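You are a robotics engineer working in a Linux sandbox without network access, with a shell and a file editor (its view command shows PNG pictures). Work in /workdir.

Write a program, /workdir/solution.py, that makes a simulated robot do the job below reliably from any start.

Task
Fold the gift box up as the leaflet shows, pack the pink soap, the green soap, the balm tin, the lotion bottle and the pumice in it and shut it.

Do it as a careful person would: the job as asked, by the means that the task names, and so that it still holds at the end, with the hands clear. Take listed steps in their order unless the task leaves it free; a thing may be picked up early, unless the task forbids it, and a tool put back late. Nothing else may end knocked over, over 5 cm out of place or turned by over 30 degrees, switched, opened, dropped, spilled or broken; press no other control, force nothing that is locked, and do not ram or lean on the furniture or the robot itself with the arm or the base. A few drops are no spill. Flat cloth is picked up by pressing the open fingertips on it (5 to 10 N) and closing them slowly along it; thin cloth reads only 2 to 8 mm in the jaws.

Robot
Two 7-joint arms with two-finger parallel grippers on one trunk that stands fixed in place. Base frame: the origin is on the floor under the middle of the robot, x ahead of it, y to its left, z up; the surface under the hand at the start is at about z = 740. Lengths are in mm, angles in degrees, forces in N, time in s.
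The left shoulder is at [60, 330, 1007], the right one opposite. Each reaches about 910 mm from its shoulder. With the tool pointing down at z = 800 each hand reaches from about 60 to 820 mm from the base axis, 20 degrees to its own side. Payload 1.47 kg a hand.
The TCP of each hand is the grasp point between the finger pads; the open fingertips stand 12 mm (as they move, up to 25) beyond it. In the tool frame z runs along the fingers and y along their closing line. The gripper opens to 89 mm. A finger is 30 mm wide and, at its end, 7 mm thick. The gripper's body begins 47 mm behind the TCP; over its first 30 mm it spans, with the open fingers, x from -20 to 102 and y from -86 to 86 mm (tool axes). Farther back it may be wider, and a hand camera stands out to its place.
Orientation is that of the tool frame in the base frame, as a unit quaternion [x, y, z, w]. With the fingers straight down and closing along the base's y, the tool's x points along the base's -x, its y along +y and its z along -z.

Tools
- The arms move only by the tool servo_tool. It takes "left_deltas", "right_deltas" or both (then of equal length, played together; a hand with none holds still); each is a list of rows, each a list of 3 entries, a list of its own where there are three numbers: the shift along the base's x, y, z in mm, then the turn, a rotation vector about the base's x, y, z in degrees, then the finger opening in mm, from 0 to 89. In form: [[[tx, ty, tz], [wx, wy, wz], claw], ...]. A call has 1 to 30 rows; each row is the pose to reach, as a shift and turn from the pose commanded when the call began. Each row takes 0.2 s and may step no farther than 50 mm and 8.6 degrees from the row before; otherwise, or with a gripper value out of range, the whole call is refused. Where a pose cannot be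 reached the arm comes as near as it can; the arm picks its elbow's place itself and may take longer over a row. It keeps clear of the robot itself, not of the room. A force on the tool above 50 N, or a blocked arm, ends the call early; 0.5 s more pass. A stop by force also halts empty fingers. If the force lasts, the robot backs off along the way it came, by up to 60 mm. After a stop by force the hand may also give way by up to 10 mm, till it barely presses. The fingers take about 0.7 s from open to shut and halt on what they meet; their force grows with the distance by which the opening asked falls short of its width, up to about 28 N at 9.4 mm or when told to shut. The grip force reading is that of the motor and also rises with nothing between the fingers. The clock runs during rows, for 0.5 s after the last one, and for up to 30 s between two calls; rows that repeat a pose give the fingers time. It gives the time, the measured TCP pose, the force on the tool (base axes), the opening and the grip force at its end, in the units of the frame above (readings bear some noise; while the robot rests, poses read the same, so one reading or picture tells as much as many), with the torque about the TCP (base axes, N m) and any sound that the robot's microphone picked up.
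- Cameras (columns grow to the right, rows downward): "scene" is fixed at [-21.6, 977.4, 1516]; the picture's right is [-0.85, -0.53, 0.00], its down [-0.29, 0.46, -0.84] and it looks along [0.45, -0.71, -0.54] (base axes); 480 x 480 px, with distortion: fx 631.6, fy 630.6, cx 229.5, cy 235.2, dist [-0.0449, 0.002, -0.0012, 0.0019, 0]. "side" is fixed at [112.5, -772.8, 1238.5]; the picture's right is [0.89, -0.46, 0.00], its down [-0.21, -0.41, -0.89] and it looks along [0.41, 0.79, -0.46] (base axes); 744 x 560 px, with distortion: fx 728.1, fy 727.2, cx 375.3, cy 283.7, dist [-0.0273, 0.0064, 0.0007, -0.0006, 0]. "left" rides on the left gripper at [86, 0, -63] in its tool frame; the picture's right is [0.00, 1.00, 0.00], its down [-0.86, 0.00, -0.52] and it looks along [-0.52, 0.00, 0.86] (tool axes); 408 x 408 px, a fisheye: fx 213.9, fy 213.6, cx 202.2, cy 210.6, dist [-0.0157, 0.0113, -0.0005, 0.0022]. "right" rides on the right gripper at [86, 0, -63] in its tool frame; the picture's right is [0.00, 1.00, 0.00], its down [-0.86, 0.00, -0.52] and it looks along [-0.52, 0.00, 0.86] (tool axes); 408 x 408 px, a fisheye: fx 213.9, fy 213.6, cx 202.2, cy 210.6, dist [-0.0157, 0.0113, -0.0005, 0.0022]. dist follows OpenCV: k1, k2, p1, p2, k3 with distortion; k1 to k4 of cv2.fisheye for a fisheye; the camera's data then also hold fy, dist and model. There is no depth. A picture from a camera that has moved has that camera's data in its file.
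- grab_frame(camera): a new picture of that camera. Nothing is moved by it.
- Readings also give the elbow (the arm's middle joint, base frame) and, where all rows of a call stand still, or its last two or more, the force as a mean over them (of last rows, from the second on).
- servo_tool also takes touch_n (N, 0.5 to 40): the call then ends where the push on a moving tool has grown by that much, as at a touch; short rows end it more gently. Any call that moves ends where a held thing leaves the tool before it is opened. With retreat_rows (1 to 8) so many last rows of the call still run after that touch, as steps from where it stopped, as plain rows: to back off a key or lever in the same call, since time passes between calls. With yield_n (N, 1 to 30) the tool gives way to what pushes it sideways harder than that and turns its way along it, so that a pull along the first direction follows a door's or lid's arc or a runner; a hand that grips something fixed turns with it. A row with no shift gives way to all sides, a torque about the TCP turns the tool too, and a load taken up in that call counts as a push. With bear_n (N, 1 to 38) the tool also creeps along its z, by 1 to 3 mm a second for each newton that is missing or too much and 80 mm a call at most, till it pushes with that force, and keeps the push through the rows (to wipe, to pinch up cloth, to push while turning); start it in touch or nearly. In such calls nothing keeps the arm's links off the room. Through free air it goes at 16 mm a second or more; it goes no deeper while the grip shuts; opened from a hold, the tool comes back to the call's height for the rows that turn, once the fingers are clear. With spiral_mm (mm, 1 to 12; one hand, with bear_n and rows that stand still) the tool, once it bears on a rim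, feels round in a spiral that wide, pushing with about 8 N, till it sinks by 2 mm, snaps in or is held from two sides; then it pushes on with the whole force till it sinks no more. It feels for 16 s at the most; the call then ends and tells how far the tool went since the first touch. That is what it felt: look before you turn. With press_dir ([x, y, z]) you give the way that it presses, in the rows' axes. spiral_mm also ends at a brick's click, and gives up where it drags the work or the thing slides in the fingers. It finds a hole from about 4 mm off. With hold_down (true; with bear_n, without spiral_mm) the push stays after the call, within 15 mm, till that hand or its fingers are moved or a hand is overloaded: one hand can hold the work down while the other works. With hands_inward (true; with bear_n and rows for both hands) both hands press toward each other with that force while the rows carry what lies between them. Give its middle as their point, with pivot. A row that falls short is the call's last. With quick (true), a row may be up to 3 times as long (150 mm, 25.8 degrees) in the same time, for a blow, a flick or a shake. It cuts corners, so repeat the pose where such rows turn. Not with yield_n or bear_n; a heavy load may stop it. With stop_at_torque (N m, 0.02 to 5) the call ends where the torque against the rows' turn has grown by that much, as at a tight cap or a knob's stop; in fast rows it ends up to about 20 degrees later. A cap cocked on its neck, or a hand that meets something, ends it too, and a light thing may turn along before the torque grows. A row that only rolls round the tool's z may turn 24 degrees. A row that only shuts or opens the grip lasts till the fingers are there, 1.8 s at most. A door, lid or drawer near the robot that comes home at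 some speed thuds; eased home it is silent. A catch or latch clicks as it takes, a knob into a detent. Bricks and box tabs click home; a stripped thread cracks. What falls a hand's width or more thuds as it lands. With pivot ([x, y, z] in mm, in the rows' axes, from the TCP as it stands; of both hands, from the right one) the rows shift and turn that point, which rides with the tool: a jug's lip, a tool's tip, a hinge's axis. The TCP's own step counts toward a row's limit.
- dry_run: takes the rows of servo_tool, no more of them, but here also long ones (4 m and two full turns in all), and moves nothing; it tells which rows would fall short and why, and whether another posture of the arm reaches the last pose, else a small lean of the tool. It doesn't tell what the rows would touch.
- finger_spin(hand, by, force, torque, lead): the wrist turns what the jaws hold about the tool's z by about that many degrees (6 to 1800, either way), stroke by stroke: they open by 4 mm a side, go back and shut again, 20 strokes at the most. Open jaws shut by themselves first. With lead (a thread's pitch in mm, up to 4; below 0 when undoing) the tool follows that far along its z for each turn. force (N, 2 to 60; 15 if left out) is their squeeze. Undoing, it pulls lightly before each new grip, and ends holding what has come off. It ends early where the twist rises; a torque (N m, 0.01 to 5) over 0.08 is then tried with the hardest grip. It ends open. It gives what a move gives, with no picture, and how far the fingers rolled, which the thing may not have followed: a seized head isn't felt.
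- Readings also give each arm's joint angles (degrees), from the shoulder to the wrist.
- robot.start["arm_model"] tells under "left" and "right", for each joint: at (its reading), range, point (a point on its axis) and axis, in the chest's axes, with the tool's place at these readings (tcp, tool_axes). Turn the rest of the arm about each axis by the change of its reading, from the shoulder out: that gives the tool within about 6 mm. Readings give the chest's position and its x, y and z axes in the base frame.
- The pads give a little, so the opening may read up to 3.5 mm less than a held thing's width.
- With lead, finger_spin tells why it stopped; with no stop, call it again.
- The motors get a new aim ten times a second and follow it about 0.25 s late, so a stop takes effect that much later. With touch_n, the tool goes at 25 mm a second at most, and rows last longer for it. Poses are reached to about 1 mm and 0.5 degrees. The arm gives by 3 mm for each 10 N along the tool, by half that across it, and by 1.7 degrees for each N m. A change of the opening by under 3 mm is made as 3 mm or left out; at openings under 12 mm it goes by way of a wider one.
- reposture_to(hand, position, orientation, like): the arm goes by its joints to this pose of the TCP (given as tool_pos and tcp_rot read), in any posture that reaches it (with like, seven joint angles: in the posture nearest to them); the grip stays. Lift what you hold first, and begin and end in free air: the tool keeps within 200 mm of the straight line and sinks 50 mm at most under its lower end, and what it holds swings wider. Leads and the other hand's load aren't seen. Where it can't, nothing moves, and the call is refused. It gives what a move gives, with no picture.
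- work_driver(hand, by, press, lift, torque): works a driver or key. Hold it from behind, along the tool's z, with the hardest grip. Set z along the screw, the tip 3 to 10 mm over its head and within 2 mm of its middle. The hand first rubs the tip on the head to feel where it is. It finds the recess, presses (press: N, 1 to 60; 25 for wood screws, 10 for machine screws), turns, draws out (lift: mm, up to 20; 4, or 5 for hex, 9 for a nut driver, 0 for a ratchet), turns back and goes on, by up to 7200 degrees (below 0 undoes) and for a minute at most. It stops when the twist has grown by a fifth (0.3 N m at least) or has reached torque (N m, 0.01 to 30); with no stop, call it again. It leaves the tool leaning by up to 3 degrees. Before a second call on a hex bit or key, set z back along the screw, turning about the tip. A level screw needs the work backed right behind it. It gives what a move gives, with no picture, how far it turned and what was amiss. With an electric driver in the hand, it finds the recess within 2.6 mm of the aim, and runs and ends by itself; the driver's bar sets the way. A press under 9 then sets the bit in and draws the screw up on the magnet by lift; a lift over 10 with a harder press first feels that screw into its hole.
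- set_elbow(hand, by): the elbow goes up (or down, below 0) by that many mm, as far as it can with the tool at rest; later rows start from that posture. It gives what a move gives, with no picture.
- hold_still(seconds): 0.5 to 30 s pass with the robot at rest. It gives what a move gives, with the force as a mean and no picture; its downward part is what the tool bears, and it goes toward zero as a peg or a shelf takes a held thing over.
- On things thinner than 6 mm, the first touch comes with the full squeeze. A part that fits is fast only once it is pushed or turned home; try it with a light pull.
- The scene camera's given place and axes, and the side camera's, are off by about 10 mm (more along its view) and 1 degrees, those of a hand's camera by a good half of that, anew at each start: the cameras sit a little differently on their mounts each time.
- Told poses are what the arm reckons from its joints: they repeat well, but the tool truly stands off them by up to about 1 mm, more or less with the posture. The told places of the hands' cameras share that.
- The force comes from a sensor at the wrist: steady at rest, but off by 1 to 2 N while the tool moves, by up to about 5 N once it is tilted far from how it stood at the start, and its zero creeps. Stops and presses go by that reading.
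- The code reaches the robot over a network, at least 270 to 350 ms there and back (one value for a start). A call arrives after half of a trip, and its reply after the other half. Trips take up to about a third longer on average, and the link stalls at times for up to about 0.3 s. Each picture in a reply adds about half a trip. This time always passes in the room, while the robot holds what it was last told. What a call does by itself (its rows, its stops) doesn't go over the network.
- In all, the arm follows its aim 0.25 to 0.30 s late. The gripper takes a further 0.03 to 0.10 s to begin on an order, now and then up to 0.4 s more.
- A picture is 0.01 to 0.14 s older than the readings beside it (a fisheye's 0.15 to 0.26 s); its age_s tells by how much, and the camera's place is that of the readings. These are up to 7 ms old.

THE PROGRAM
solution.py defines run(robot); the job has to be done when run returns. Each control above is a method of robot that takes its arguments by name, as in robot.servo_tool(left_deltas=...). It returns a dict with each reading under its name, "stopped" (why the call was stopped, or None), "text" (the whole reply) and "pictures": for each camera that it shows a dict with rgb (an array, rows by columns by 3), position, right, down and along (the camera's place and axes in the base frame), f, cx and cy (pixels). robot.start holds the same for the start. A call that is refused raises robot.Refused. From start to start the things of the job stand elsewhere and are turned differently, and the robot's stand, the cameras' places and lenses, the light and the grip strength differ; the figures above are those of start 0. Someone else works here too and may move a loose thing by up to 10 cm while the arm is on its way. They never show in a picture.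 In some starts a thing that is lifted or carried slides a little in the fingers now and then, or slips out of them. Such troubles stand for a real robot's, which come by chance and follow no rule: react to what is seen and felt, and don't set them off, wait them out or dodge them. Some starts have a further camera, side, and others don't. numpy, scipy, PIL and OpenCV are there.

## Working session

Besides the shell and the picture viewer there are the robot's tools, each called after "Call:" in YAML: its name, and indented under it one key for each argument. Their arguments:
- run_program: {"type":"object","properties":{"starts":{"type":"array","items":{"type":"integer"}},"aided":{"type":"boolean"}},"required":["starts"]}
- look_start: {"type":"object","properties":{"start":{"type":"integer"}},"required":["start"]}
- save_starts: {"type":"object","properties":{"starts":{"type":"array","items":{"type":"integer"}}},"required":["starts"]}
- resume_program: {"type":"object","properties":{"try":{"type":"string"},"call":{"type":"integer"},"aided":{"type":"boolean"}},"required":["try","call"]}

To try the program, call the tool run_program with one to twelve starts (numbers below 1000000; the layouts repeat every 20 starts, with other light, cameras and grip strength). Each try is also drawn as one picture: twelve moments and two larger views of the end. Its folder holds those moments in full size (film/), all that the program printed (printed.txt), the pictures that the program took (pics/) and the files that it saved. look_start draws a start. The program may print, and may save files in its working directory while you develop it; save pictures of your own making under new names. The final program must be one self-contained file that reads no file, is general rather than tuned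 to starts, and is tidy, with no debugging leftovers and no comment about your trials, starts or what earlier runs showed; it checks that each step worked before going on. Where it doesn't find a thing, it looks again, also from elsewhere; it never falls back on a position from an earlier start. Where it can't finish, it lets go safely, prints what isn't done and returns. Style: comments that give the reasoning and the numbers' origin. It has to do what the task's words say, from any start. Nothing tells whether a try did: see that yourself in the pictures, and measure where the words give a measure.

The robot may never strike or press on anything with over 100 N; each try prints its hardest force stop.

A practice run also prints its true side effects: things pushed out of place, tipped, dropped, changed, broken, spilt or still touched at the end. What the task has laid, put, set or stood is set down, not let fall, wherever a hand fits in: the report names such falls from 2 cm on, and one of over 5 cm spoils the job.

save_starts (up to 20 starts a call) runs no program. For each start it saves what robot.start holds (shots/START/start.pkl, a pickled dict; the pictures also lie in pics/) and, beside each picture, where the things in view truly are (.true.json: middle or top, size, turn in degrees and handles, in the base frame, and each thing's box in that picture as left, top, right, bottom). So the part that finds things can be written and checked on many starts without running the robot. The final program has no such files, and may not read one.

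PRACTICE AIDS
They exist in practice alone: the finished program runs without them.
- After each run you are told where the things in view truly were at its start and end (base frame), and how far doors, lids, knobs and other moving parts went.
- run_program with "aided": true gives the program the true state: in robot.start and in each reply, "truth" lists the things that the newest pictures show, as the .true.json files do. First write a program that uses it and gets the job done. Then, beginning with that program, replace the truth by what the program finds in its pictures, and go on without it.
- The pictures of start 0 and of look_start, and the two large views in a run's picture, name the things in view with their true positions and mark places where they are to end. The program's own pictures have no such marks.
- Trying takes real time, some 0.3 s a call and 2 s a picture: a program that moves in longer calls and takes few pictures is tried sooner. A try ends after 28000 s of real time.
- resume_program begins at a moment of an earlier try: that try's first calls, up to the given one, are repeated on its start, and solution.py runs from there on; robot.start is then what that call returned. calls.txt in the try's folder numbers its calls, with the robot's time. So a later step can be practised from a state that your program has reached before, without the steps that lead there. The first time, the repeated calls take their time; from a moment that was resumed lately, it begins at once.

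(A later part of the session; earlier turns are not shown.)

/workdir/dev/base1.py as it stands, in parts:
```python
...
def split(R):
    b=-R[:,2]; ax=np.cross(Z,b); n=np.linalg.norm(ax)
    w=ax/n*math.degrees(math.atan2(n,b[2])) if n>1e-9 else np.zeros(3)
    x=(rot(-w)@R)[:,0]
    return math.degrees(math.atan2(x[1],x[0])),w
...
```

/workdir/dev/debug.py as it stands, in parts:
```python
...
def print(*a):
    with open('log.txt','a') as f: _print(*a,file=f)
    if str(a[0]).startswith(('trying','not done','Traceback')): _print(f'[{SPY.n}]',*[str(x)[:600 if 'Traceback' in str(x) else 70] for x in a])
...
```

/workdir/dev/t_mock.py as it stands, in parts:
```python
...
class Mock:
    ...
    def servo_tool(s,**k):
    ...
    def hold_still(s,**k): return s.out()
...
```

```bash
cd /workdir; cat > dev/inside_sheet.py <<'EOF'
import sys,glob,re,cv2,numpy as np
# last look inside = the right-hand picture just before the first left picture after packing
tiles=[]
for d in sys.argv[2:]:
    p=sorted(glob.glob(d+'/pics/*.png'),key=lambda f:int(f.split('/')[-1].split('_')[0]))
    hands=[f.split('_')[-1][:-4] for f in p]
    # longest run of right pictures = packing
    best=(0,0);i=0
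    while i<len(p):
        j=i
        while j<len(p) and hands[j]=='right': j+=1
        if j-i>best[1]-best[0]: best=(i,j)
        i=j+1
    cand=p[best[1]-2:best[1]]
    def colourful(f):
        return 0
    row=[cv2.imread(f)[60:300,82:322] for f in (p[best[1]-1],p[-1])]
    t=np.vstack(row); cv2.putText(t,d.split('start')[-1],(4,18),0,0.6,(255,255,255),2); tiles.append(t)
while len(tiles)%5: tiles.append(np.zeros_like(tiles[0]))
cv2.imwrite(sys.argv[1],np.vstack([np.hstack(tiles[i:i+5]) for i in range(0,len(tiles),5)]))
EOF
python3 dev/inside_sheet.py m.png runs/075_start10?; cat runs/075_start109/calls.txt | awk '{print}' | sed -n 1,620p | awk '{printf "%s:%s:%s ", $1,$2,substr($4,1,5)} END{print ""}' | fold -w 220 | head -50; ls runs/075_start109/pics/*.png | xargs -n1 basename | tr '\n' ' '
```

```text
1:5.8:repos 2:7.9:servo 3:9.0:servo 4:9.3:grab_ 5:16.0:servo 6:19.9:servo 7:21.0:servo 8:21.4:grab_ 9:25.1:servo 10:26.2:servo 11:26.6:grab_ 12:30.4:servo 13:31.6:servo 14:31.9:grab_ 15:34.4:servo 16:38.1:servo 17:39.2:s
ervo 18:39.6:grab_ 19:43.8:servo 20:44.9:servo 21:45.3:grab_ 22:49.0:servo 23:50.1:servo 24:50.4:grab_ 25:55.6:servo 26:57.1:servo 27:58.1:servo 28:58.6:grab_ 29:64.9:servo 30:70.7:repos 31:76.2:servo 32:78.5:repos 33:80
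.4:servo 34:83.3:servo 35:85.2:servo 36:87.7:servo 37:92.6:servo 38:94.3:servo 39:95.4:servo 40:95.8:grab_ 41:98.4:servo 42:100.5:servo 43:102.6:servo 44:103.9:servo 45:105.0:servo 46:106.5:servo 47:108.1:servo 48:109.8:
servo 49:111.3:servo 50:112.9:servo 51:114.3:servo 52:116.1:servo 53:118.2:servo 54:119.9:servo 55:122.4:servo 56:124.2:servo 57:125.6:servo 58:127.3:servo 59:128.8:servo 60:131.5:servo 61:134.0:servo 62:142.9:hold_ 63:1
46.4:servo 64:147.9:servo 65:150.5:servo 66:152.2:servo 67:154.7:servo 68:155.8:servo 69:156.2:grab_ 70:161.9:servo 71:163.8:servo 72:164.8:servo 73:165.2:grab_ 74:167.6:repos 75:185.1:servo 76:187.4:servo 77:189.9:servo
 78:191.5:servo 79:196.2:servo 80:197.5:servo 81:198.8:servo 82:200.6:servo 83:202.5:servo 84:203.6:servo 85:204.0:grab_ 86:207.7:servo 87:208.8:servo 88:209.2:grab_ 89:211.4:servo 90:213.0:repos 91:214.9:servo 92:217.8:
servo 93:219.7:servo 94:222.2:servo 95:223.9:servo 96:225.0:servo 97:225.3:grab_ 98:227.8:servo 99:229.9:servo 100:231.8:servo 101:233.1:servo 102:234.6:servo 103:236.1:servo 104:237.6:servo 105:239.1:servo 106:240.6:ser
vo 107:242.2:servo 108:243.9:servo 109:246.4:servo 110:248.9:servo 111:257.8:hold_ 112:261.1:servo 113:263.4:servo 114:264.4:servo 115:264.8:grab_ 116:267.3:servo 117:273.6:servo 118:276.5:servo 119:279.2:servo 120:280.3
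:servo 121:280.6:grab_ 122:283.1:servo 123:289.5:servo 124:292.4:servo 125:295.3:servo 126:296.5:servo 127:296.9:grab_ 128:300.1:servo 129:302.4:servo 130:303.9:servo 131:305.8:servo 132:308.3:servo 133:310.0:servo 134:3
11.7:servo 135:312.8:servo 136:313.2:grab_ 137:315.1:servo 138:316.2:servo 139:316.6:grab_ 140:319.2:repos 141:322.1:servo 142:324.6:repos 143:326.5:servo 144:329.4:servo 145:331.3:servo 146:333.8:servo 147:335.7:servo 1
48:336.8:servo 149:337.2:grab_ 150:339.7:servo 151:346.0:servo 152:348.9:servo 153:351.6:servo 154:352.7:servo 155:353.0:grab_ 156:355.6:servo 157:361.9:servo 158:364.8:servo 159:367.2:servo 160:368.4:servo 161:368.7:gra
b_ 162:371.4:servo 163:373.7:servo 164:375.2:servo 165:377.1:servo 166:379.6:servo 167:381.3:servo 168:383.0:servo 169:384.1:servo 170:384.4:grab_ 171:386.5:servo 172:387.6:servo 173:388.0:grab_ 174:390.7:repos 175:394.2
:servo 176:396.4:repos 177:398.3:servo 178:401.0:servo 179:402.8:servo 180:405.3:servo 181:410.3:servo 182:414.4:servo 183:415.5:servo 184:415.9:grab_ 185:418.5:servo 186:420.4:servo 187:422.3:servo 188:423.8:servo 189:4
25.1:servo 190:426.2:servo 191:427.8:servo 192:429.3:servo 193:430.8:servo 194:432.3:servo 195:433.8:servo 196:435.3:servo 197:436.6:servo 198:438.9:servo 199:442.0:servo 200:443.7:servo 201:444.8:servo 202:446.8:servo 2
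03:448.7:servo 204:450.0:servo 205:451.3:servo 206:452.4:servo 207:454.0:servo 208:455.5:servo 209:457.0:servo 210:458.5:servo 211:460.0:servo 212:461.5:servo 213:463.2:servo 214:468.1:servo 215:470.0:servo 216:474.9:ser
vo 217:477.0:servo 218:479.6:servo 219:482.9:servo 220:485.4:servo 221:486.9:servo 222:490.2:servo 223:491.9:servo 224:494.5:servo 225:497.0:servo 226:499.6:servo 227:500.9:servo 228:503.4:servo 229:504.7:servo 230:505.8
:servo 231:507.1:servo 232:508.8:servo 233:512.4:servo 234:513.5:servo 235:513.8:grab_ 236:518.9:servo 237:523.0:servo 238:524.1:servo 239:524.4:grab_ 240:541.0:servo 241:543.7:servo 242:545.2:servo 243:548.8:servo 244:5
50.0:servo 245:551.7:servo 246:553.1:servo 247:554.8:servo 248:555.9:servo 249:556.2:grab_ 250:560.2:servo 251:561.3:servo 252:561.6:grab_ 253:565.9:repos 254:568.9:servo 255:570.8:servo 256:573.5:servo 257:575.4:servo 2
58:577.9:servo 259:581.6:servo 260:582.7:servo 261:583.1:grab_ 262:585.6:servo 263:587.6:servo 264:589.6:servo 265:590.9:servo 266:592.4:servo 267:593.9:servo 268:595.4:servo 269:596.9:servo 270:598.5:servo 271:600.0:ser
vo 272:601.2:servo 273:603.2:servo 274:604.9:servo 275:607.2:servo 276:608.7:servo 277:610.2:servo 278:611.7:servo 279:613.2:servo 280:616.5:servo 281:619.1:servo 282:627.9:hold_ 283:632.0:servo 284:636.7:servo 285:637.8
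:servo 286:638.2:grab_ 287:640.8:servo 288:642.8:servo 289:644.7:servo 290:646.0:servo 291:647.6:servo 292:649.0:servo 293:650.5:servo 294:652.0:servo 295:653.5:servo 296:655.0:servo 297:656.8:servo 298:658.5:servo 299:6
60.2:servo 300:662.5:servo 301:664.0:servo 302:665.5:servo 303:667.0:servo 304:668.5:servo 305:669.8:servo 306:671.7:servo 307:674.0:servo 308:675.0:servo 309:675.4:grab_ 310:678.1:servo 311:682.4:servo 312:685.3:hold_ 3
13:688.8:servo 314:690.5:servo 315:693.0:servo 316:694.7:servo 317:696.4:servo 318:698.4:servo 319:698.7:grab_ 320:701.5:servo 321:702.6:servo 322:703.0:grab_ 323:705.9:servo 324:708.8:repos 325:710.7:servo 326:713.4:ser
vo 327:715.2:servo 328:717.7:servo 329:719.9:servo 330:721.0:servo 331:721.3:grab_ 332:723.7:servo 333:725.8:servo 334:727.7:servo 335:729.0:servo 336:730.1:servo 337:731.6:servo 338:733.1:servo 339:734.6:servo 340:736.2
:servo 341:737.6:servo 342:739.2:servo 343:740.7:servo 344:742.0:servo 345:743.9:servo 346:746.8:servo 347:747.9:servo 348:748.2:grab_ 349:750.9:servo 350:755.1:servo 351:758.0:hold_ 352:761.3:servo 353:763.0:servo 354:7
65.5:servo 355:767.4:servo 356:769.2:servo 357:771.1:servo 358:771.5:grab_ 359:773.9:servo 360:775.0:servo 361:775.4:grab_ 362:778.9:servo 363:783.4:repos 364:786.9:servo 365:789.2:repos 366:791.1:servo 367:794.0:servo 3
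68:795.9:servo 369:798.4:servo 370:801.9:servo 371:803.0:servo 372:803.3:grab_ 373:805.8:servo 374:808.5:servo 375:810.6:servo 376:811.8:servo 377:813.3:servo 378:815.0:servo 379:817.5:servo 380:819.3:servo 381:822.6:ser
vo 382:823.7:servo 383:824.1:grab_ 384:826.0:servo 385:827.1:servo 386:827.5:grab_ 387:829.7:repos 388:832.1:servo 389:834.3:repos 390:836.2:servo 391:839.1:servo 392:841.0:servo 393:843.5:servo 394:846.8:servo 395:848.1
:servo 396:848.5:grab_ 397:851.0:servo 398:853.7:servo 399:855.9:servo 400:857.6:servo 401:862.7:servo 402:871.6:hold_ 403:875.1:servo 404:876.8:servo 405:878.2:servo 406:879.5:servo 407:882.0:servo 408:884.1:servo 409:8
87.8:servo 410:888.9:servo 411:889.2:grab_ 412:891.9:servo 413:893.1:servo 414:893.4:grab_ 415:895.9:servo 416:899.2:repos 417:904.7:servo 418:908.6:servo 419:909.7:servo 420:910.1:grab_ 421:915.1:servo 422:916.2:servo 4
23:916.6:grab_ 424:918.8:repos 425:923.4:servo 426:924.5:servo 427:924.9:grab_ 428:927.8:servo 429:929.3:servo 430:930.9:servo 431:935.8:servo 432:937.5:servo 433:942.4:servo 434:944.2:servo 435:945.6:servo 436:947.1:ser
vo 437:949.0:servo 438:950.1:servo 439:950.5:grab_ 440:955.4:servo 441:956.5:servo 442:956.9:grab_ 443:961.9:servo 444:963.0:servo 445:963.4:grab_ 446:966.3:servo 447:967.9:servo 448:969.4:servo 449:974.3:servo 450:976.0
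:servo 451:980.9:servo 452:982.7:servo 453:984.0:servo 454:985.5:servo 455:987.2:servo 456:988.3:servo 457:988.7:grab_ 458:993.5:servo 459:994.6:servo 460:995.1:grab_ 461:997.4:repos 462:1000.1:servo 463:1001.2:servo 464
:1001.7:grab_ 465:1004.6:servo 466:1006.7:servo 467:1008.2:servo 468:1013.1:servo 469:1015.3:servo 470:1020.2:servo 471:1022.1:servo 472:1023.5:servo 473:1025.0:servo 474:1026.7:servo 475:1027.8:servo 476:1028.2:grab_ 47
7:1033.2:servo 478:1034.3:servo 479:1034.7:grab_ 480:1039.7:servo 481:1040.8:servo 482:1041.1:grab_ 483:1044.1:servo 484:1045.6:servo 485:1047.1:servo 486:1051.4:servo 487:1056.3:servo 488:1058.1:servo 489:1059.4:servo 4
90:1060.9:servo 491:1064.6:servo 492:1065.7:servo 493:1066.1:grab_ 494:1070.1:servo 495:1071.2:servo 496:1071.6:grab_ 497:1075.7:servo 498:1076.8:servo 499:1077.1:grab_ 500:1080.1:servo 501:1081.6:servo 502:1083.1:servo 
503:1087.0:servo 504:1091.9:servo 505:1093.7:servo 506:1095.0:servo 507:1096.5:servo 508:1098.4:servo 509:1099.5:servo 510:1099.8:grab_ 511:1101.7:servo 512:1103.0:servo 513:1105.3:servo 514:1106.4:servo 515:1106.8:grab_
 516:1111.9:servo 517:1115.8:servo 518:1116.9:servo 519:1117.2:grab_ 520:1120.1:servo 521:1123.7:repos 522:1125.7:servo 523:1127.7:servo 524:1130.2:repos 525:1132.4:servo 526:1134.9:servo 527:1139.9:servo 528:1141.2:serv
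o 529:1145.6:servo 530:1147.5:servo 531:1149.2:servo 532:1151.0:servo 533:1152.7:servo 534:1153.8:servo 535:1154.1:grab_ 536:1157.0:servo 537:1159.6:repos 538:1161.5:servo 539:1162.6:servo 540:1162.9:grab_ 541:1167.9:ser
vo 542:1172.8:servo 543:1174.3:servo 544:1176.0:servo 545:1177.3:servo 546:1178.6:servo 547:1179.7:servo 548:1180.0:grab_ 549:1183.9:servo 550:1185.0:servo 551:1185.4:grab_ 
000_left.png 000_right.png 000_scene.png 000_side.png 005_left.png 011_left.png 015_left.png 019_left.png 024_right.png 028_right.png 032_right.png 037_right.png 054_right.png 091_right.png 096_left.png 110_left.png 114_right.png 124_left.png 145_left.png 152_left.png 159_left.png 169_left.png 172_right.png 183_right.png 190_right.png 197_right.png 207_right.png 210_left.png 222_right.png 277_left.png 281_right.png 292_right.png 295_left.png 305_left.png 332_left.png 356_left.png 366_left.png 369_right.png 379_right.png 397_right.png 407_right.png 410_left.png 422_right.png 433_right.png 436_left.png 447_right.png 463_right.png 466_left.png 472_right.png 475_right.png 480_right.png 492_right.png 495_right.png 498_right.png 511_right.png 514_right.png 518_right.png 531_right.png 534_right.png 537_right.png 548_right.png 551_right.png 554_right.png 566_right.png 571_left.png 575_right.png 592_left.png 597_right.png 605_right.png 608_left.png 
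```

View /workdir/m.png

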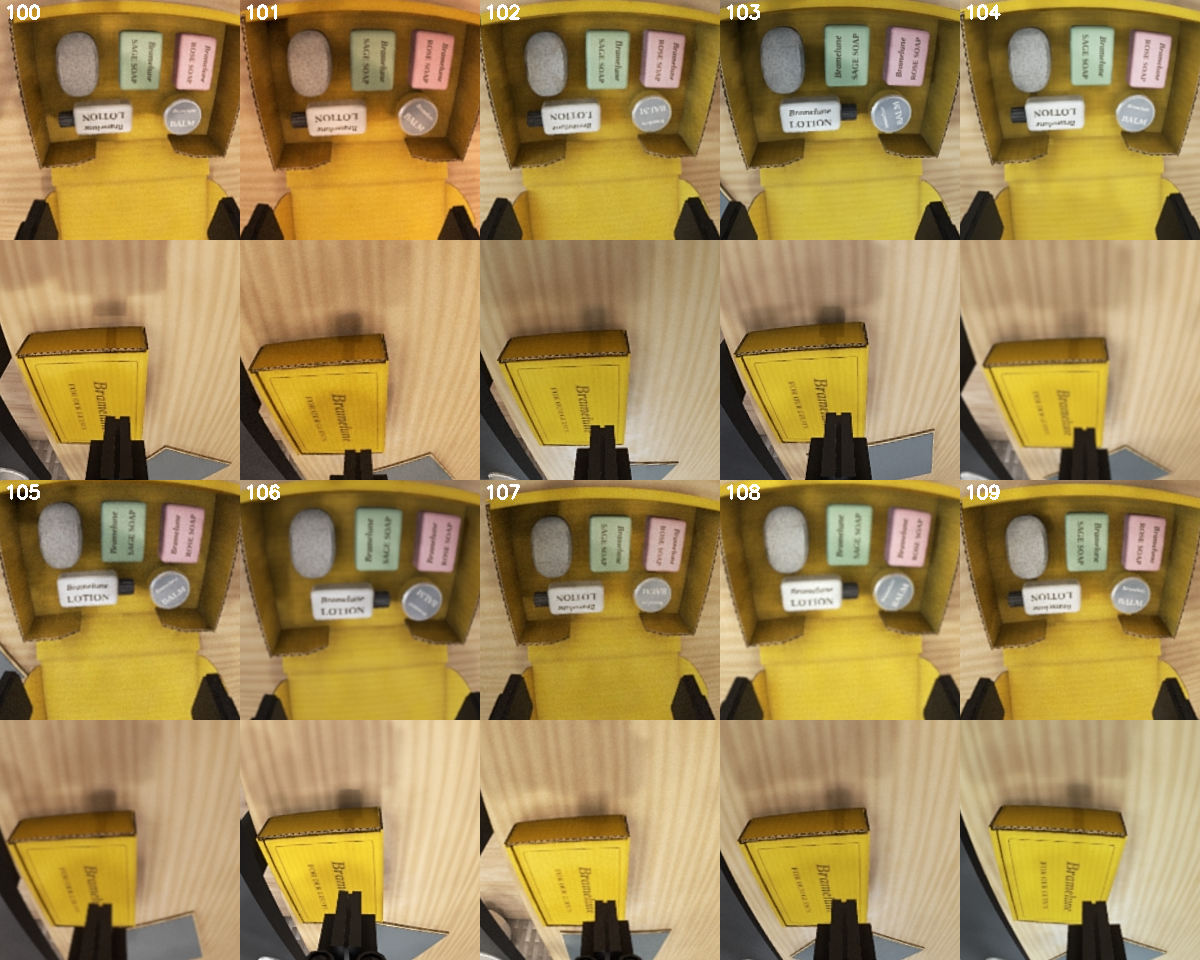

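```bash
cd /workdir; cat src/30_arms.py; cat > solution.py <<'EOF'
import numpy as np
def run(robot):
    def show(r,tag):
        print(tag,{k:np.round(r[k],1).tolist() for k in ('left_tool_pos','left_contact_force','left_torque','right_tool_pos','right_contact_force','right_torque','right_width','right_gripper_force','left_elbow','right_elbow') if k in r},r.get('stopped'))
    show(robot.start,'start'); print(robot.start.get('text'))
    for c in ('scene','side','left','right'):
        try: robot.grab_frame(camera=c)
        except robot.Refused as e: print(e)
    show(robot.hold_still(seconds=1),'still')
    r=robot.servo_tool(right_deltas=[[[0,0,0],[0,0,0],0]]); show(r,'shut'); print(r['text'])
    for c in ('scene','side','left','right'):
        try: robot.grab_frame(camera=c)
        except robot.Refused as e: print(e)
EOF
```

```text
# ---------------------------------------------------------------- moving the arms

SHOULDER = {"left": np.array([60.0, 330.0, 1007.0]), "right": np.array([60.0, -330.0, 1007.0])}
# From the arm model: the two long links, and how far the wrist joint sits behind and beside the TCP.
UPPER_ARM, FOREARM, WRIST_BEHIND, WRIST_BESIDE = 297.7, 351.2, 247.0, 76.0
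HALF_FINGER = 15.0
# Balls (x, y, z in the tool frame, and radius) that cover the gripper's body and its camera.
BODY_BALLS = [(0, s * y, z, r) for s in (-1, 1) for y, z, r in ((32, -72, 30), (26, -110, 36), (15, -145, 42))] + [
    (0, 0, -180, 42), (0, 0, -215, 42), (-45, 0, -115, 28), (94, 0, -77, 27), (60, 0, -100, 10)]

Pose = namedtuple("Pose", "tcp axes width")


def tip_length(width):
    """How far the fingertips stand beyond the TCP; they swing on an arc as they open."""
    return np.interp(width, [0, 30, 45, 60, 75, 89], [23.6, 24.3, 23.8, 22.4, 19.3, 14.4])


def tip_pose(tip, axes, width=0.0):
    return Pose(tip - axes[:, 2] * tip_length(width), axes, width)


def shifted(pose, by):
    return pose._replace(tcp=pose.tcp + by)


def lifted(pose, height):
    """The pose with its fingertips at least `height` above the table."""
    return shifted(pose, UP * max(0.0, TABLE + height - pose.tcp[2] - pose.axes[2, 2] * tip_length(pose.width)))


class Arm:
    """How an arm stands at a pose, with its elbow where it was read, or else up and swung outward by `swing`."""

    def __init__(self, hand, pose, elbow=None, swing=0):
        shoulder, along = SHOULDER[hand], pose.axes[:, 2]
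        wrist = neck = pose.tcp - WRIST_BEHIND * along
        for _ in range(2):
            span = np.linalg.norm(wrist - shoulder)
            out = (wrist - shoulder) / span
            bend = np.clip((UPPER_ARM ** 2 + span ** 2 - FOREARM ** 2) / (2 * UPPER_ARM * span), -1, 1)
            up, aside = unit(UP - out * out[2]), unit(np.array([out[1], -out[0], 0])) * SIGN[hand]
            self.elbow = elbow if elbow is not None else shoulder + UPPER_ARM * (
                out * bend + (up * cosd(swing) + aside * sind(swing)) * math.sqrt(1 - bend ** 2))
            ahead = unit(neck - self.elbow - along * ((neck - self.elbow) @ along))
            wrist = neck - WRIST_BESIDE * ahead
        span = np.linalg.norm(wrist - shoulder)
        # Reach to spare, short of a straight elbow and of one folded so far that the wrist meets the shoulder.
        self.spare = min(UPPER_ARM + FOREARM - 12 - span, span - 148)
        # The last joint is at zero when the camera points away from the elbow.
        self.roll = math.degrees(math.atan2(ahead @ pose.axes[:, 1], ahead @ pose.axes[:, 0]))
        self.azimuth = azimuth(wrist - shoulder)

        half = pose.width / 2
        gripper = np.array([(0, s * y, z, r) for s in (-1, 1) for y, z, r in (
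            (half + 3, 12, 16), (half + 5, -15, 17), (32 + 0.76 * half, -45, 20))] + BODY_BALLS, float)
        gripper[:, :3] = pose.tcp + gripper[:, :3] @ pose.axes.T
        across = np.cross(along, ahead)
        self.balls = np.vstack([gripper, [[*(wrist + k * across), 52] for k in (-45, 0, 45)],
                                [[*(end + (self.elbow - end) * k / 5), 58]
                                 for end in (wrist, shoulder) for k in range(1, 6)]])
        # The other shoulder's housing stands 100 mm off its axis, on a side that changes with that arm's posture.
        x, y, z = (self.balls[:, :3] - SHOULDER[OTHER[hand]]).T
        self.spare = min(self.spare, (np.hypot(np.maximum(np.hypot(x, y) - 100, 0), z) - 62 - self.balls[:, 3]).min())

    def gap(self, other):
        apart = np.linalg.norm(self.balls[:, None, :3] - other.balls[:, :3], axis=2)
        return (apart - self.balls[:, None, 3] - other.balls[:, 3]).min()

    def distance(self, points):
        return (np.linalg.norm(self.balls[:, None, :3] - points, axis=2) - self.balls[:, 3:]).min()

    def clearance(self, room):
        return (room.clearance(self.balls[:, :3]) - self.balls[:, 3]).min()


def joint_angles(model, hand, pose, arm):
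    """The angles at which the robot's own model of the arm stands as `arm` does."""
    chest, side = SHOULDER[hand] * UP, -SIGN[hand]

    def errors(angles):
        axes, shift, joints = np.eye(3), chest, []
        for point, axis, change in zip(np.array(model["point"]), np.array(model["axis"]), angles - model["at"]):
            joints.append(axes @ point + shift)
            axes = axes @ turn(unit(axis) * change)
            shift = joints[-1] - axes @ point
        askew = turn_vector(axes @ np.array(model["tool_axes"]).T @ pose.axes.T)
        return np.concatenate([axes @ model["tcp"] + shift - pose.tcp, 5 * askew, 0.1 * (joints[3] - arm.elbow)])

    guess = [-side * arm.azimuth, 20, 0, 90, 0, 70, np.clip(side * arm.roll, -170, 170)]
    return least_squares(errors, guess, bounds=np.array(model["range"]).T, max_nfev=40).x


class Rig:
    """The two arms: keeps the pose that each was last told, and cuts ways into rows."""

    def __init__(self, robot):
        self.robot, self.reading = robot, robot.start
        self.aim = {hand: self.measured(hand, min(89.0, robot.start[hand + "_width"])) for hand in HANDS}
        self.room = self.holder = None
        self.heard = ""

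    def read(self, hand, name):
        return np.array(self.reading[f"{hand}_{name}"], float)

    def measured(self, hand, width):
        return Pose(self.read(hand, "tool_pos"), Rotation.from_quat(self.read(hand, "tcp_rot")).as_matrix(), width)

    def take_over(self, hand):
        """After a stop, a press or a shortfall, rows count from the measured pose."""
        self.aim[hand] = self.measured(hand, self.aim[hand].width)

    def tip(self, hand):
        pose = self.measured(hand, self.aim[hand].width)
        return pose.tcp + pose.axes[:, 2] * tip_length(pose.width)

    def force(self, hand):
        return self.read(hand, "contact_force")

    def holds(self, hand):
        """Whether something keeps the jaws wider than they were told."""
        return self.read(hand, "width") > self.aim[hand].width + 1.2

    def arm(self, hand):
        return Arm(hand, self.aim[hand], self.read(hand, "elbow"))

    def rows(self, hand, way, step=40, angle=8):
        """Poses through `way`, turning the camera round the side on which the last joint stays in range."""
        rows, start = [], self.aim[hand]
        roll = -SIGN[hand] * self.read(hand, "joint angles")[6]
        for goal in way:
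            (camera, lean), (goal_camera, goal_lean) = split_axes(start.axes), split_axes(goal.axes)
            spin = wrap(goal_camera - camera)
            roll += spin - wrap(Arm(hand, goal).azimuth - Arm(hand, start).azimuth)
            if abs(roll) > 180 and abs(spin) > 20:
                spin, roll = spin - math.copysign(360, roll), wrap(roll)
            count = math.ceil(max(1, np.linalg.norm(goal.tcp - start.tcp) / step,
                                  math.hypot(spin, 1.1 * np.linalg.norm(goal_lean - lean)) / angle))
            rows += [Pose(start.tcp + (goal.tcp - start.tcp) * share,
                          turn(lean + (goal_lean - lean) * share) @ tool_axes(camera + spin * share), goal.width)
                     for share in np.arange(1, count + 1) / count]
            start = goal
        return rows

    def play(self, ways, step=40, angle=8, **options):
        """Move one hand or both through their ways.  Returns whether a touch ended the move."""
        rows = {hand: self.rows(hand, way, step, angle) for hand, way in ways.items()}
        length = max(map(len, rows.values()))
        rows = {hand: poses + poses[-1:] * (length - len(poses)) for hand, poses in rows.items()}
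        size = 20                                    # so many rows never add up to a half turn
        for first in range(0, length, size):
            self.reading = self.robot.servo_tool(**options, **{
                hand + "_deltas": [[(pose.tcp - self.aim[hand].tcp).tolist(),
                                    turn_vector(pose.axes @ self.aim[hand].axes.T).tolist(), float(pose.width)]
                                   for pose in poses[first:first + size]] for hand, poses in rows.items()})
            text, stopped = self.reading["text"], self.reading["stopped"]
            self.heard += " ".join(line for line in text.splitlines() if line.startswith("heard"))
            short = "out of reach" in text
            for hand, poses in rows.items():
                self.aim[hand] = poses[first:first + size][-1]
                if stopped or short or "bear_n" in options:
                    self.take_over(hand)
            if stopped and "touch_n" in options:
                return True
            if stopped or short:
                raise Upset(stopped or "a pose was out of reach")
        return False

    def go(self, hand, *way, **options):
        return self.play({hand: way}, **options)

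    def shift(self, hand, by, **options):
        return self.go(hand, shifted(self.aim[hand], by), **options)

    def grip(self, hand, width):
        self.go(hand, self.aim[hand]._replace(width=width))

    def bear(self, hand, force, direction, rows=8, **options):
        self.go(hand, *[self.aim[hand]] * rows, bear_n=force, press_dir=direction.tolist(), **options)

    def wait(self, seconds):
        self.reading = self.robot.hold_still(seconds=seconds)

    def rise(self, hand, height):
        """Straight up.  A holding finger eases off first, or the arm's spring would drag the box by 5 mm."""
        self.take_over(hand)
        if self.holder == hand:
            self.holder = None
            self.bear(hand, 2, -UP, yield_n=1)
        self.go(hand, shifted(self.aim[hand], UP * 8), lifted(shifted(self.aim[hand], UP * 8), height))
        self.take_over(hand)

    def spare_along(self, hand, way):
        """The least room, in mm, that the arm has on this way: from the other arm, the things and its limits."""
        other, spare = self.arm(OTHER[hand]), []
        for pose in self.rows(hand, way):
            arm = Arm(hand, pose)
            spare += [arm.gap(other), arm.spare + 20] + ([arm.clearance(self.room) + 15] if self.room else [])
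        return min(spare)

    def parking(self, hand):
        """Out on the hand's own side, where the other arm never comes."""
        return tip_pose(np.array([380, -SIGN[hand] * 520, TABLE + 230]), tool_axes(-SIGN[hand] * 90))

    def travel(self, hand, goal, height):
        """Up, across with the fingertips at `height` or above, and down to `goal`; round the other arm."""
        first, last = lifted(self.aim[hand], height), lifted(goal, height)
        aside = lifted(self.parking(hand), height)._replace(width=first.width)
        detours = [[], [first._replace(axes=last.axes)], [last._replace(axes=first.axes)],
                   [aside._replace(axes=first.axes), aside._replace(axes=last.axes)]]
        best = (-np.inf, None)
        for detour in detours:
            way = [first, *detour, last] + self.descent(last, goal)
            best = max(best, (self.spare_along(hand, way), way), key=lambda pair: pair[0])
            if best[0] > 15:
                break
            if self.holder is None and self.make_way(OTHER[hand], height):
                return self.travel(hand, goal, height)
        if best[0] < -5:
            raise Upset(f"there is no clear way for the {hand} hand")
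        self.go(hand, *best[1])

    @staticmethod
    def descent(start, goal):
        """The last rows are short, so that the arm does not swing past the goal."""
        return [shifted(goal, UP * above) for above in (42, 20, 7, 0) if goal.tcp[2] + above < start.tcp[2] - 1]

    def approach(self, hand, goal):
        """Across at the present height and down to a goal that is near."""
        above = shifted(goal, UP * max(0, self.aim[hand].tcp[2] - goal.tcp[2]))
        self.go(hand, above, *self.descent(above, goal))

    def make_way(self, hand, height):
        """Take a free hand out to its parking place without turning it.  Returns whether it had to move."""
        pose, place = self.aim[hand], self.parking(hand).tcp
        if np.linalg.norm(pose.tcp[:2] - place[:2]) < 30:
            return False
        camera = split_axes(pose.axes)[0]
        roll = -SIGN[hand] * self.read(hand, "joint angles")[6]
        swing = wrap(azimuth(place - SHOULDER[hand]) - Arm(hand, pose).azimuth)
        camera += np.clip(roll - swing, -150, 150) - (roll - swing)
        self.go(hand, lifted(pose, height), lifted(Pose(place, tool_axes(camera), pose.width), height))
        return True

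    def jump(self, hand, goal, swing=0):
        """Go by the joints, through free air, into the posture that Arm reckons with."""
        like = joint_angles(self.robot.start["arm_model"][hand], hand, goal, Arm(hand, goal, swing=swing))
        try:
            self.reading = self.robot.reposture_to(hand=hand, position=goal.tcp.tolist(), like=like.tolist(),
                                                   orientation=Rotation.from_matrix(goal.axes).as_quat().tolist())
            self.take_over(hand)
        except self.robot.Refused:
            self.go(hand, goal._replace(width=self.aim[hand].width))

    def wandered(self, hand, swing=0):
        """The arm picks its elbow's place itself; this is how far that is from the one that Arm reckons with."""
        return np.linalg.norm(self.read(hand, "elbow") - Arm(hand, self.aim[hand], swing=swing).elbow)

    def straighten(self, hand):
        if self.wandered(hand) > 150:                # on so long a way the tool swings wide
            self.make_way(hand, 230)
        if self.wandered(hand) > 60:
            self.jump(hand, self.aim[hand])

    def elbow_out(self, hand):
        """Swing the elbow away from the other arm, as far as the last joint's travel allows."""
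        swing = max((swing for swing in (15, 30) if abs(Arm(hand, self.aim[hand], swing=swing).roll) < 155), default=0)
        if self.wandered(hand, swing) > 40:
            self.jump(hand, self.aim[hand], swing)

    def come_up(self, height):
        """Raise both hands, the holding one last.  One that the other arm hems in waits for it, or edges away."""
        waiting = sorted(HANDS, key=lambda hand: hand == self.holder)
        for attempt in range(8):
            hand = waiting.pop(0)
            try:
                if attempt > 2:
                    steps = [shifted(self.aim[hand], 25 * heading(angle) + 5 * UP) for angle in range(0, 360, 45)]
                    self.go(hand, max(steps, key=lambda pose: self.spare_along(hand, [pose])))
                self.rise(hand, height)
            except Upset:
                waiting.append(hand)
            if not waiting:
                return
        raise Failed("the hands cannot come up")
```

Call:
resume_program:
  try: "075_start109"
  call: 375
  aided: true

```text
start 109: the program ran to its end; ended at 818 s after 10 calls; force stops 1, the hardest at 50 N; side effects: gift box is still touched; gift box right dust is still touched; picture: runs/076_start109/film.png
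truly, at the start (base frame, mm): gift box middle [348.0, 236.0, 741.0], turned -42.0 degrees; pink soap middle [302.0, -280.0, 759.0], turned -38.0 degrees; gift box inside top [349.0, 237.0, 743.0], turned -42.0 degrees; green soap middle [446.0, -290.0, 759.0], turned -38.0 degrees; balm tin middle [394.0, -357.0, 758.0], turned -38.0 degrees; lotion bottle middle [355.0, -220.0, 759.0], turned -38.0 degrees; pumice middle [408.0, -160.0, 759.0], turned -38.0 degrees; gift box right front ear middle [370.0, 81.0, 741.0], turned to -0.0 degrees (shut 90.0, open 0.0); gift box right side middle [437.0, 155.0, 741.0], turned to 0.0 degrees (shut 90.0, open 0.0); gift box right back ear middle [503.0, 227.0, 741.0], turned to 0.0 degrees (shut 90.0, open 0.0); gift box fittings board middle [412.0, -252.0, 744.0], turned -38.0 degrees; gift box front wall middle [282.0, 163.0, 741.0], turned to -0.0 degrees (shut 90.0, open 0.0); gift box wall top middle [264.0, 143.0, 741.0], turned to -0.0 degrees (shut 90.0, open 0.0); gift box inner wall middle [245.0, 123.0, 741.0], turned to -0.0 degrees (shut 90.0, open 0.0); gift box back wall middle [414.0, 309.0, 741.0], turned to -0.0 degrees (shut 90.0, open 0.0); gift box right lid wing middle [561.0, 305.0, 741.0], turned to 0.0 degrees (shut 90.0, open 0.0)
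truly, at the end (base frame, mm): gift box middle [335.0, 160.0, 742.0], turned -96.0 degrees; pink soap middle [302.0, -280.0, 759.0], turned -38.0 degrees; gift box inside top [337.0, 160.0, 743.0], turned -96.0 degrees; green soap middle [446.0, -290.0, 759.0], turned -38.0 degrees; balm tin middle [394.0, -357.0, 758.0], turned -38.0 degrees; lotion bottle middle [355.0, -220.0, 759.0], turned -38.0 degrees; pumice middle [408.0, -160.0, 759.0], turned -38.0 degrees; gift box right lid wing middle [519.0, 49.0, 760.0], turned to 89.3 degrees (shut 90.0, open 0.0); gift box left side middle [345.0, 256.0, 766.0], turned to 89.4 degrees (shut 90.0, open 0.0); gift box inner wall middle [268.0, 167.0, 767.0], turned to 97.9 degrees (shut 90.0, open 0.0); gift box wall top middle [264.0, 167.0, 790.0], turned to 81.1 degrees (shut 90.0, open 0.0); gift box front wall middle [261.0, 167.0, 766.0], turned to 89.5 degrees (shut 90.0, open 0.0); gift box left back ear middle [410.0, 222.0, 766.0], turned to 94.1 degrees (shut 90.0, open 0.0); gift box lid middle [525.0, 141.0, 742.0], turned to -0.1 degrees (shut 90.0, open 0.0); gift box lid flap middle [589.0, 134.0, 761.0], turned to 103.2 degrees (shut 90.0, open 0.0); gift box right front ear middle [258.0, 99.0, 766.0], turned to 89.6 degrees (shut 90.0, open 0.0)
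truly, parts that move: gift box right front ear turns from 90 (shut) to 0 (open) degrees: -0 at the start, -9 to 156.3 on the way, 89.6 at the end; gift box right side turns from 90 (shut) to 0 (open) degrees: 0 at the start, 0 to 138.8 on the way, 88.8 at the end; gift box right back ear turns from 90 (shut) to 0 (open) degrees: 0 at the start, -9 to 164.4 on the way, 94.4 at the end; gift box front wall turns from 90 (shut) to 0 (open) degrees: -0 at the start, -0.1 to 90.7 on the way, 89.5 at the end; gift box wall top turns from 90 (shut) to 0 (open) degrees: -0 at the start, -0 to 82.7 on the way, 81.1 at the end; gift box inner wall turns from 90 (shut) to 0 (open) degrees: -0 at the start, -0 to 122.7 on the way, 97.9 at the end; gift box back wall turns from 90 (shut) to 0 (open) degrees: -0 at the start, -0.3 to 0.5 on the way, 0 at the end; gift box right lid wing turns from 90 (shut) to 0 (open) degrees: 0 at the start, 0 to 89.3 on the way, 89.3 at the end
, -67.6, 167.3, 11.8, 17.9, 86.6]
left_elbow: [96.9, 401.9, 1293.0]
right_tool_pos: [512.4, 48.5, 780.9]
right_tcp_rot: [0.996, -0.048, -0.072, -0.004]
right_contact_force: [0.5, -2.8, 1.7]
right_mean force: [0.42, -2.72, 1.91]
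right_torque: [0.0, 0.09, 0.0]
right_width: 16.3
right_gripper_force: 1.1
right_joint angles: [37.3, 40.2, 0.9, 90.3, 6.3, 55.6, 39.8]
right_elbow: [241.9, -190.0, 1196.8]
right joints allow a turn about the tool's z of: [150.0, -250.0]
chest position: [-0.3, -0.2, 1006.9]
chest axes: [[1.0, 0.0, 0.0003], [0.0, 1.0, 0.0002], [-0.0003, -0.0002, 1.0]]
still {'left_tool_pos': [323.3, 199.8, 770.2], 'left_contact_force': [-2.3, 1.8, 18.2], 'left_torque': [0.2, 0.2, 0.0], 'right_tool_pos': [512.6, 48.6, 780.9], 'right_contact_force': [0.9, -2.5, 1.7], 'right_torque': [-0.0, 0.1, 0.0], 'right_width': 16.3, 'right_gripper_force': 1.1, 'left_elbow': [96.9, 401.9, 1293.0], 'right_elbow': [241.9, -190.0, 1196.8]} None
shut {'left_tool_pos': [323.1, 200.1, 770.6], 'left_contact_force': [0.5, 0.4, 1.2], 'left_torque': [0.0, 0.1, -0.0], 'right_tool_pos': [512.3, 49.4, 780.8], 'right_contact_force': [1.2, -0.3, 0.1], 'right_torque': [0.1, 0.0, -0.0], 'right_width': 2.9, 'right_gripper_force': 25.5, 'left_elbow': [95.9, 402.0, 1294.0], 'right_elbow': [241.9, -191.1, 1197.1]} stopped in row 1 (left hand): the force on the tool passed its limit at 50 N (the readings are from after the stop); the commanded pose is now the measured one
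time: 815.9
left_tool_pos: [323.1, 200.1, 770.6]
left_tcp_rot: [0.729, 0.665, -0.128, 0.104]
left_contact_force: [0.5, 0.4, 1.2]
left_mean force: [-2.66, 1.94, 18.81]
left_torque: [0.03, 0.1, -0.03]
left_width: 0.0
left_gripper_force: 22.5
left_joint angles: [79.3, -16.7, -66.9, 167.4, 11.5, 18.1, 87.0]
left_elbow: [95.9, 402.0, 1294.0]
right_tool_pos: [512.3, 49.4, 780.8]
right_tcp_rot: [0.996, -0.048, -0.071, -0.006]
right_contact_force: [1.2, -0.3, 0.1]
right_mean force: [0.65, -2.72, 1.94]
right_torque: [0.1, 0.03, -0.04]
right_width: 2.9
right_gripper_force: 25.5
right_joint angles: [37.3, 40.1, 1.0, 90.5, 6.3, 55.3, 39.8]
right_elbow: [241.9, -191.1, 1197.1]
right joints allow a turn about the tool's z of: [150.0, -250.0]
chest position: [0.0, -0.1, 1006.9]
chest axes: [[1.0, 0.0, 0.0], [0.0, 1.0, 0.0], [0.0, 0.0, 1.0]]
stops so far: 1, the hardest at 50 N
stopped in row 1 (left hand): the force on the tool passed its limit at 50 N (the readings are from after the stop); the commanded pose is now the measured one
```

```bash
cd /workdir; head -30 runs/076_start109/printed.txt | cut -c1-400; ls runs/076_start109/pics/*.png; python3 - <<'EOF'
import cv2,glob,numpy as np
p=sorted(glob.glob('/workdir/runs/076_start109/pics/*.png'))[-8:]
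t=[cv2.resize(cv2.imread(f),(400,400)) for f in p]
for a,f in zip(t,p): cv2.putText(a,f.split('/')[-1],(4,18),0,0.6,(255,255,255),2)
cv2.imwrite('/workdir/m.png',np.vstack([np.hstack(t[:4]),np.hstack(t[4:])]))
EOF
```

```text
start {'left_tool_pos': [323.2, 199.9, 770.2], 'left_contact_force': [-2.5, 1.7, 18.3], 'left_torque': [0.2, 0.2, 0.0], 'right_tool_pos': [512.4, 48.5, 780.9], 'right_contact_force': [0.5, -2.8, 1.7], 'right_torque': [0.0, 0.1, 0.0], 'right_width': 16.3, 'right_gripper_force': 1.1, 'left_elbow': [96.9, 401.9, 1293.0], 'right_elbow': [241.9, -190.0, 1196.8]} None
time: 810.6
left_tool_pos: [323.2, 199.9, 770.2]
left_tcp_rot: [0.729, 0.665, -0.128, 0.104]
left_contact_force: [-2.5, 1.7, 18.3]
left_mean force: [-2.61, 1.64, 18.32]
left_still pressing with: 18
left_torque: [0.19, 0.2, 0.01]
left_width: 0.0
left_gripper_force: 22.1
left_joint angles: [80.1, -16.7, -67.6, 167.3, 11.8, 17.9, 86.6]
left_elbow: [96.9, 401.9, 1293.0]
right_tool_pos: [512.4, 48.5, 780.9]
right_tcp_rot: [0.996, -0.048, -0.072, -0.004]
right_contact_force: [0.5, -2.8, 1.7]
right_mean force: [0.42, -2.72, 1.91]
right_torque: [0.0, 0.09, 0.0]
right_width: 16.3
right_gripper_force: 1.1
right_joint angles: [37.3, 40.2, 0.9, 90.3, 6.3, 55.6, 39.8]
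right_elbow: [241.9, -190.0, 1196.8]
right joints allow a turn about the tool's z of: [150.0, -250.0]
chest position: [-0.3, -0.2, 1006.9]
chest axes: [[1.0, 0.0, 0.0003], [0.0, 1.0, 0.0002], [-0.0003, -0.0002, 1.0]]
still {'left_tool_pos': [323.3, 199.8, 770.2], 'left_contact_force': [-2.3, 1.8, 18.2], 'left_torque': [0.2, 0.2, 0.0], 'right_tool_pos': [512.6, 48.6, 780.9], 'right_contact_force': [0.9, -2.5, 1.7], 'right_torque': [-0.0, 0.1, 0.0], 'right_width': 16.3, 'right_gripper_force': 1.1, 'left_elbow': [96.9, 401.9, 1293.0], 'right_elbow': [241.9, -190.0, 1196.8]} None
shut {'left_tool_pos': [323.1, 200.1, 770.6], 'left_contact_force': [0.5, 0.4, 1.2], 'left_torque': [0.0, 0.1, -0.0], 'right_tool_pos': [512.3, 49.4, 780.8], 'right_contact_force': [1.2, -0.3, 0.1], 'right_torque': [0.1, 0.0, -0.0], 'right_width': 2.9, 'right_gripper_force': 25.5, 'left_elbow': [95.9, 402.0, 1294.0], 'right_elbow': [241.9, -191.1, 1197.1]} stopped in row 1 (left hand): the force o
time: 815.9
left_tool_pos: [323.1, 200.1, 770.6]
left_tcp_rot: [0.729, 0.665, -0.128, 0.104]
left_contact_force: [0.5, 0.4, 1.2]
runs/076_start109/pics/427_scene.png
runs/076_start109/pics/428_side.png
runs/076_start109/pics/429_left.png
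runs/076_start109/pics/430_right.png
runs/076_start109/pics/433_scene.png
runs/076_start109/pics/434_side.png
runs/076_start109/pics/435_left.png
runs/076_start109/pics/436_right.png
```

View /workdir/m.png

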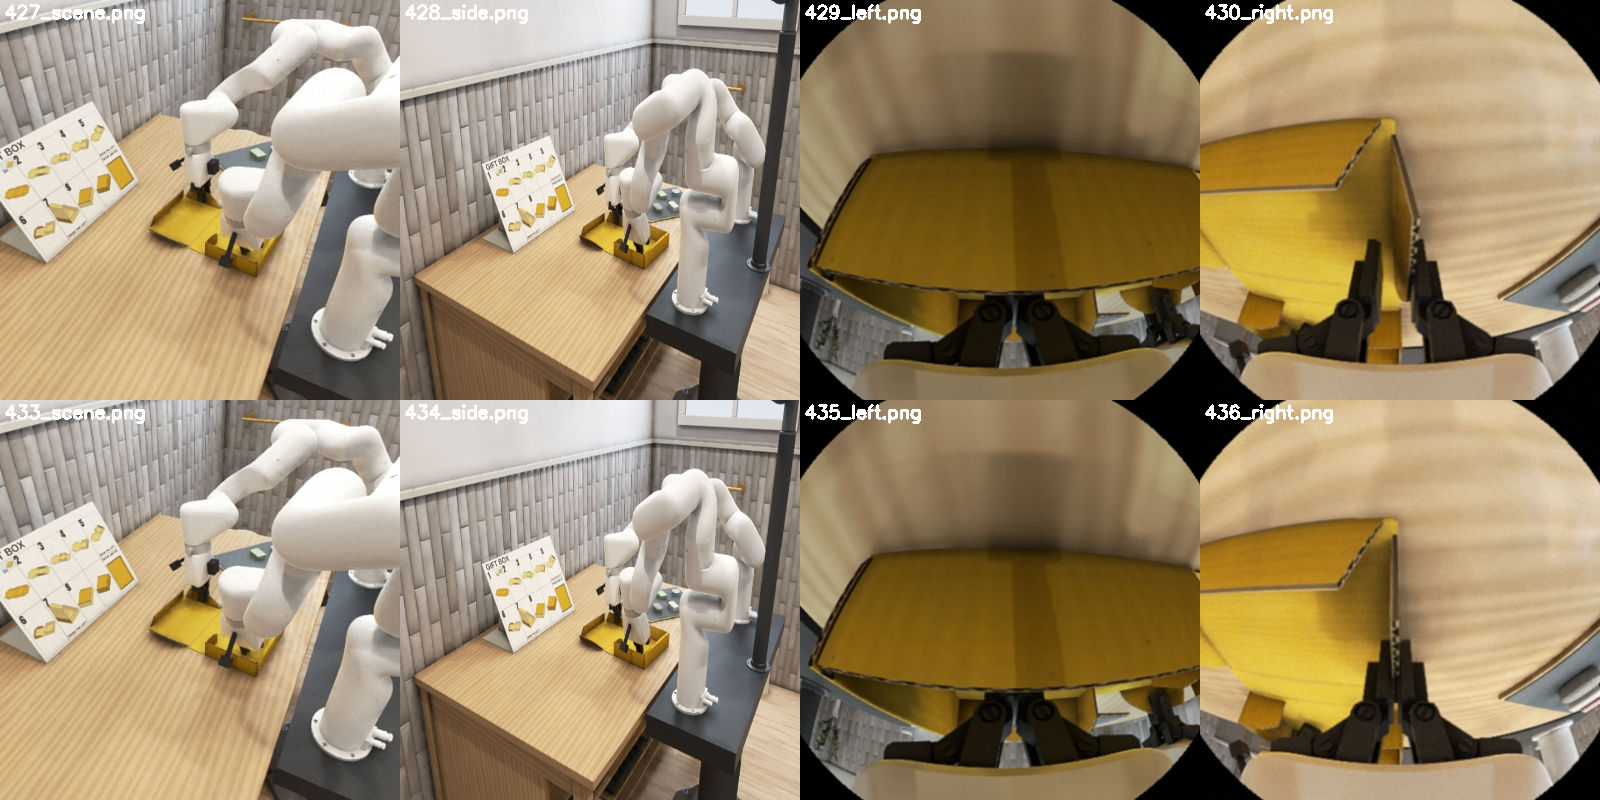

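```bash
cd /workdir; cat > solution.py <<'EOF'
import numpy as np
def run(robot):
    def show(r,tag):
        print(tag,{k[0]+k[-7:]:np.round(r[k],1).tolist() for k in ('left_tool_pos','left_contact_force','left_mean force','right_contact_force','right_width','right_gripper_force') if k in r},(r.get('stopped') or '')[:60])
    show(robot.servo_tool(right_deltas=[[[0,0,0],[0,0,0],16]]*4),'same')
    for w in (12,8,4,0):
        show(robot.servo_tool(right_deltas=[[[0,0,0],[0,0,0],w]]),w)
EOF
```

```text
(no output)
```

Call:
resume_program:
  try: "075_start109"
  call: 375

```text
start 109: the program ran to its end; ended at 818 s after 5 calls; force stops 0; side effects: gift box is still touched; gift box right dust is still touched; picture: runs/077_start109/film.png
truly, at the start (base frame, mm): gift box middle [348.0, 236.0, 741.0], turned -42.0 degrees; pink soap middle [302.0, -280.0, 759.0], turned -38.0 degrees; gift box inside top [349.0, 237.0, 743.0], turned -42.0 degrees; green soap middle [446.0, -290.0, 759.0], turned -38.0 degrees; balm tin middle [394.0, -357.0, 758.0], turned -38.0 degrees; lotion bottle middle [355.0, -220.0, 759.0], turned -38.0 degrees; pumice middle [408.0, -160.0, 759.0], turned -38.0 degrees; gift box right front ear middle [370.0, 81.0, 741.0], turned to -0.0 degrees (shut 90.0, open 0.0); gift box right side middle [437.0, 155.0, 741.0], turned to 0.0 degrees (shut 90.0, open 0.0); gift box right back ear middle [503.0, 227.0, 741.0], turned to 0.0 degrees (shut 90.0, open 0.0); gift box fittings board middle [412.0, -252.0, 744.0], turned -38.0 degrees; gift box front wall middle [282.0, 163.0, 741.0], turned to -0.0 degrees (shut 90.0, open 0.0); gift box wall top middle [264.0, 143.0, 741.0], turned to -0.0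 degrees (shut 90.0, open 0.0); gift box inner wall middle [245.0, 123.0, 741.0], turned to -0.0 degrees (shut 90.0, open 0.0); gift box back wall middle [414.0, 309.0, 741.0], turned to -0.0 degrees (shut 90.0, open 0.0); gift box right lid wing middle [561.0, 305.0, 741.0], turned to 0.0 degrees (shut 90.0, open 0.0)
truly, at the end (base frame, mm): gift box middle [335.0, 160.0, 741.0], turned -96.0 degrees; pink soap middle [302.0, -280.0, 759.0], turned -38.0 degrees; gift box inside top [337.0, 160.0, 743.0], turned -96.0 degrees; green soap middle [446.0, -290.0, 759.0], turned -38.0 degrees; balm tin middle [394.0, -357.0, 758.0], turned -38.0 degrees; lotion bottle middle [355.0, -220.0, 759.0], turned -38.0 degrees; pumice middle [408.0, -160.0, 759.0], turned -38.0 degrees; gift box right lid wing middle [519.0, 49.0, 760.0], turned to 89.3 degrees (shut 90.0, open 0.0); gift box left side middle [345.0, 256.0, 766.0], turned to 89.4 degrees (shut 90.0, open 0.0); gift box inner wall middle [268.0, 167.0, 767.0], turned to 97.9 degrees (shut 90.0, open 0.0); gift box wall top middle [264.0, 167.0, 790.0], turned to 81.1 degrees (shut 90.0, open 0.0); gift box front wall middle [261.0, 167.0, 766.0], turned to 89.5 degrees (shut 90.0, open 0.0); gift box left back ear middle [410.0, 223.0, 766.0], turned to 94.2 degrees (shut 90.0, open 0.0); gift box lid middle [526.0, 141.0, 742.0], turned to -0.0 degrees (shut 90.0, open 0.0); gift box lid flap middle [590.0, 135.0, 761.0], turned to 103.2 degrees (shut 90.0, open 0.0); gift box right front ear middle [258.0, 100.0, 766.0], turned to 89.6 degrees (shut 90.0, open 0.0)
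truly, parts that move: gift box right front ear turns from 90 (shut) to 0 (open) degrees: -0 at the start, -0 to 89.6 on the way, 89.6 at the end; gift box right side turns from 90 (shut) to 0 (open) degrees: 0 at the start, 0 to 0 on the way, 0 at the end; gift box right back ear turns from 90 (shut) to 0 (open) degrees: 0 at the start, 0 to 94.5 on the way, 94.5 at the end; gift box front wall turns from 90 (shut) to 0 (open) degrees: -0 at the start, -0 to 89.5 on the way, 89.5 at the end; gift box wall top turns from 90 (shut) to 0 (open) degrees: -0 at the start, -0 to 81.1 on the way, 81.1 at the end; gift box inner wall turns from 90 (shut) to 0 (open) degrees: -0 at the start, -0 to 97.9 on the way, 97.9 at the end; gift box back wall turns from 90 (shut) to 0 (open) degrees: -0 at the start, -0 to -0 on the way, -0 at the end; gift box right lid wing turns from 90 (shut) to 0 (open) degrees: 0 at the start, 0 to 89.3 on the way, 89.3 at the end
same {'lool_pos': [323.2, 199.9, 770.2], 'lt_force': [-2.5, 1.6, 18.4], 'ln force': [-2.6, 1.6, 18.2], 'rt_force': [0.6, -2.6, 1.7], 'rt_width': 16.3, 'rr_force': 1.5} 
12 {'lool_pos': [323.2, 199.8, 770.2], 'lt_force': [-2.3, 1.5, 18.3], 'ln force': [-2.5, 1.6, 18.2], 'rt_force': [0.7, -2.6, 1.8], 'rt_width': 12.8, 'rr_force': 0.8} 
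8 {'lool_pos': [323.3, 199.8, 770.2], 'lt_force': [-2.5, 1.6, 18.1], 'ln force': [-2.5, 1.6, 18.1], 'rt_force': [0.7, -2.7, 2.0], 'rt_width': 7.9, 'rr_force': 1.8} 
4 {'lool_pos': [323.3, 199.8, 770.2], 'lt_force': [-2.3, 1.4, 18.0], 'ln force': [-2.4, 1.6, 18.1], 'rt_force': [0.7, -3.0, 1.8], 'rt_width': 4.3, 'rr_force': 0.9} 
0 {'lool_pos': [323.3, 199.8, 770.2], 'lt_force': [-2.4, 1.7, 18.2], 'ln force': [-2.4, 1.5, 18.1], 'rt_force': [2.4, -1.2, 1.7], 'rt_width': 2.9, 'rr_force': 24.8}
```

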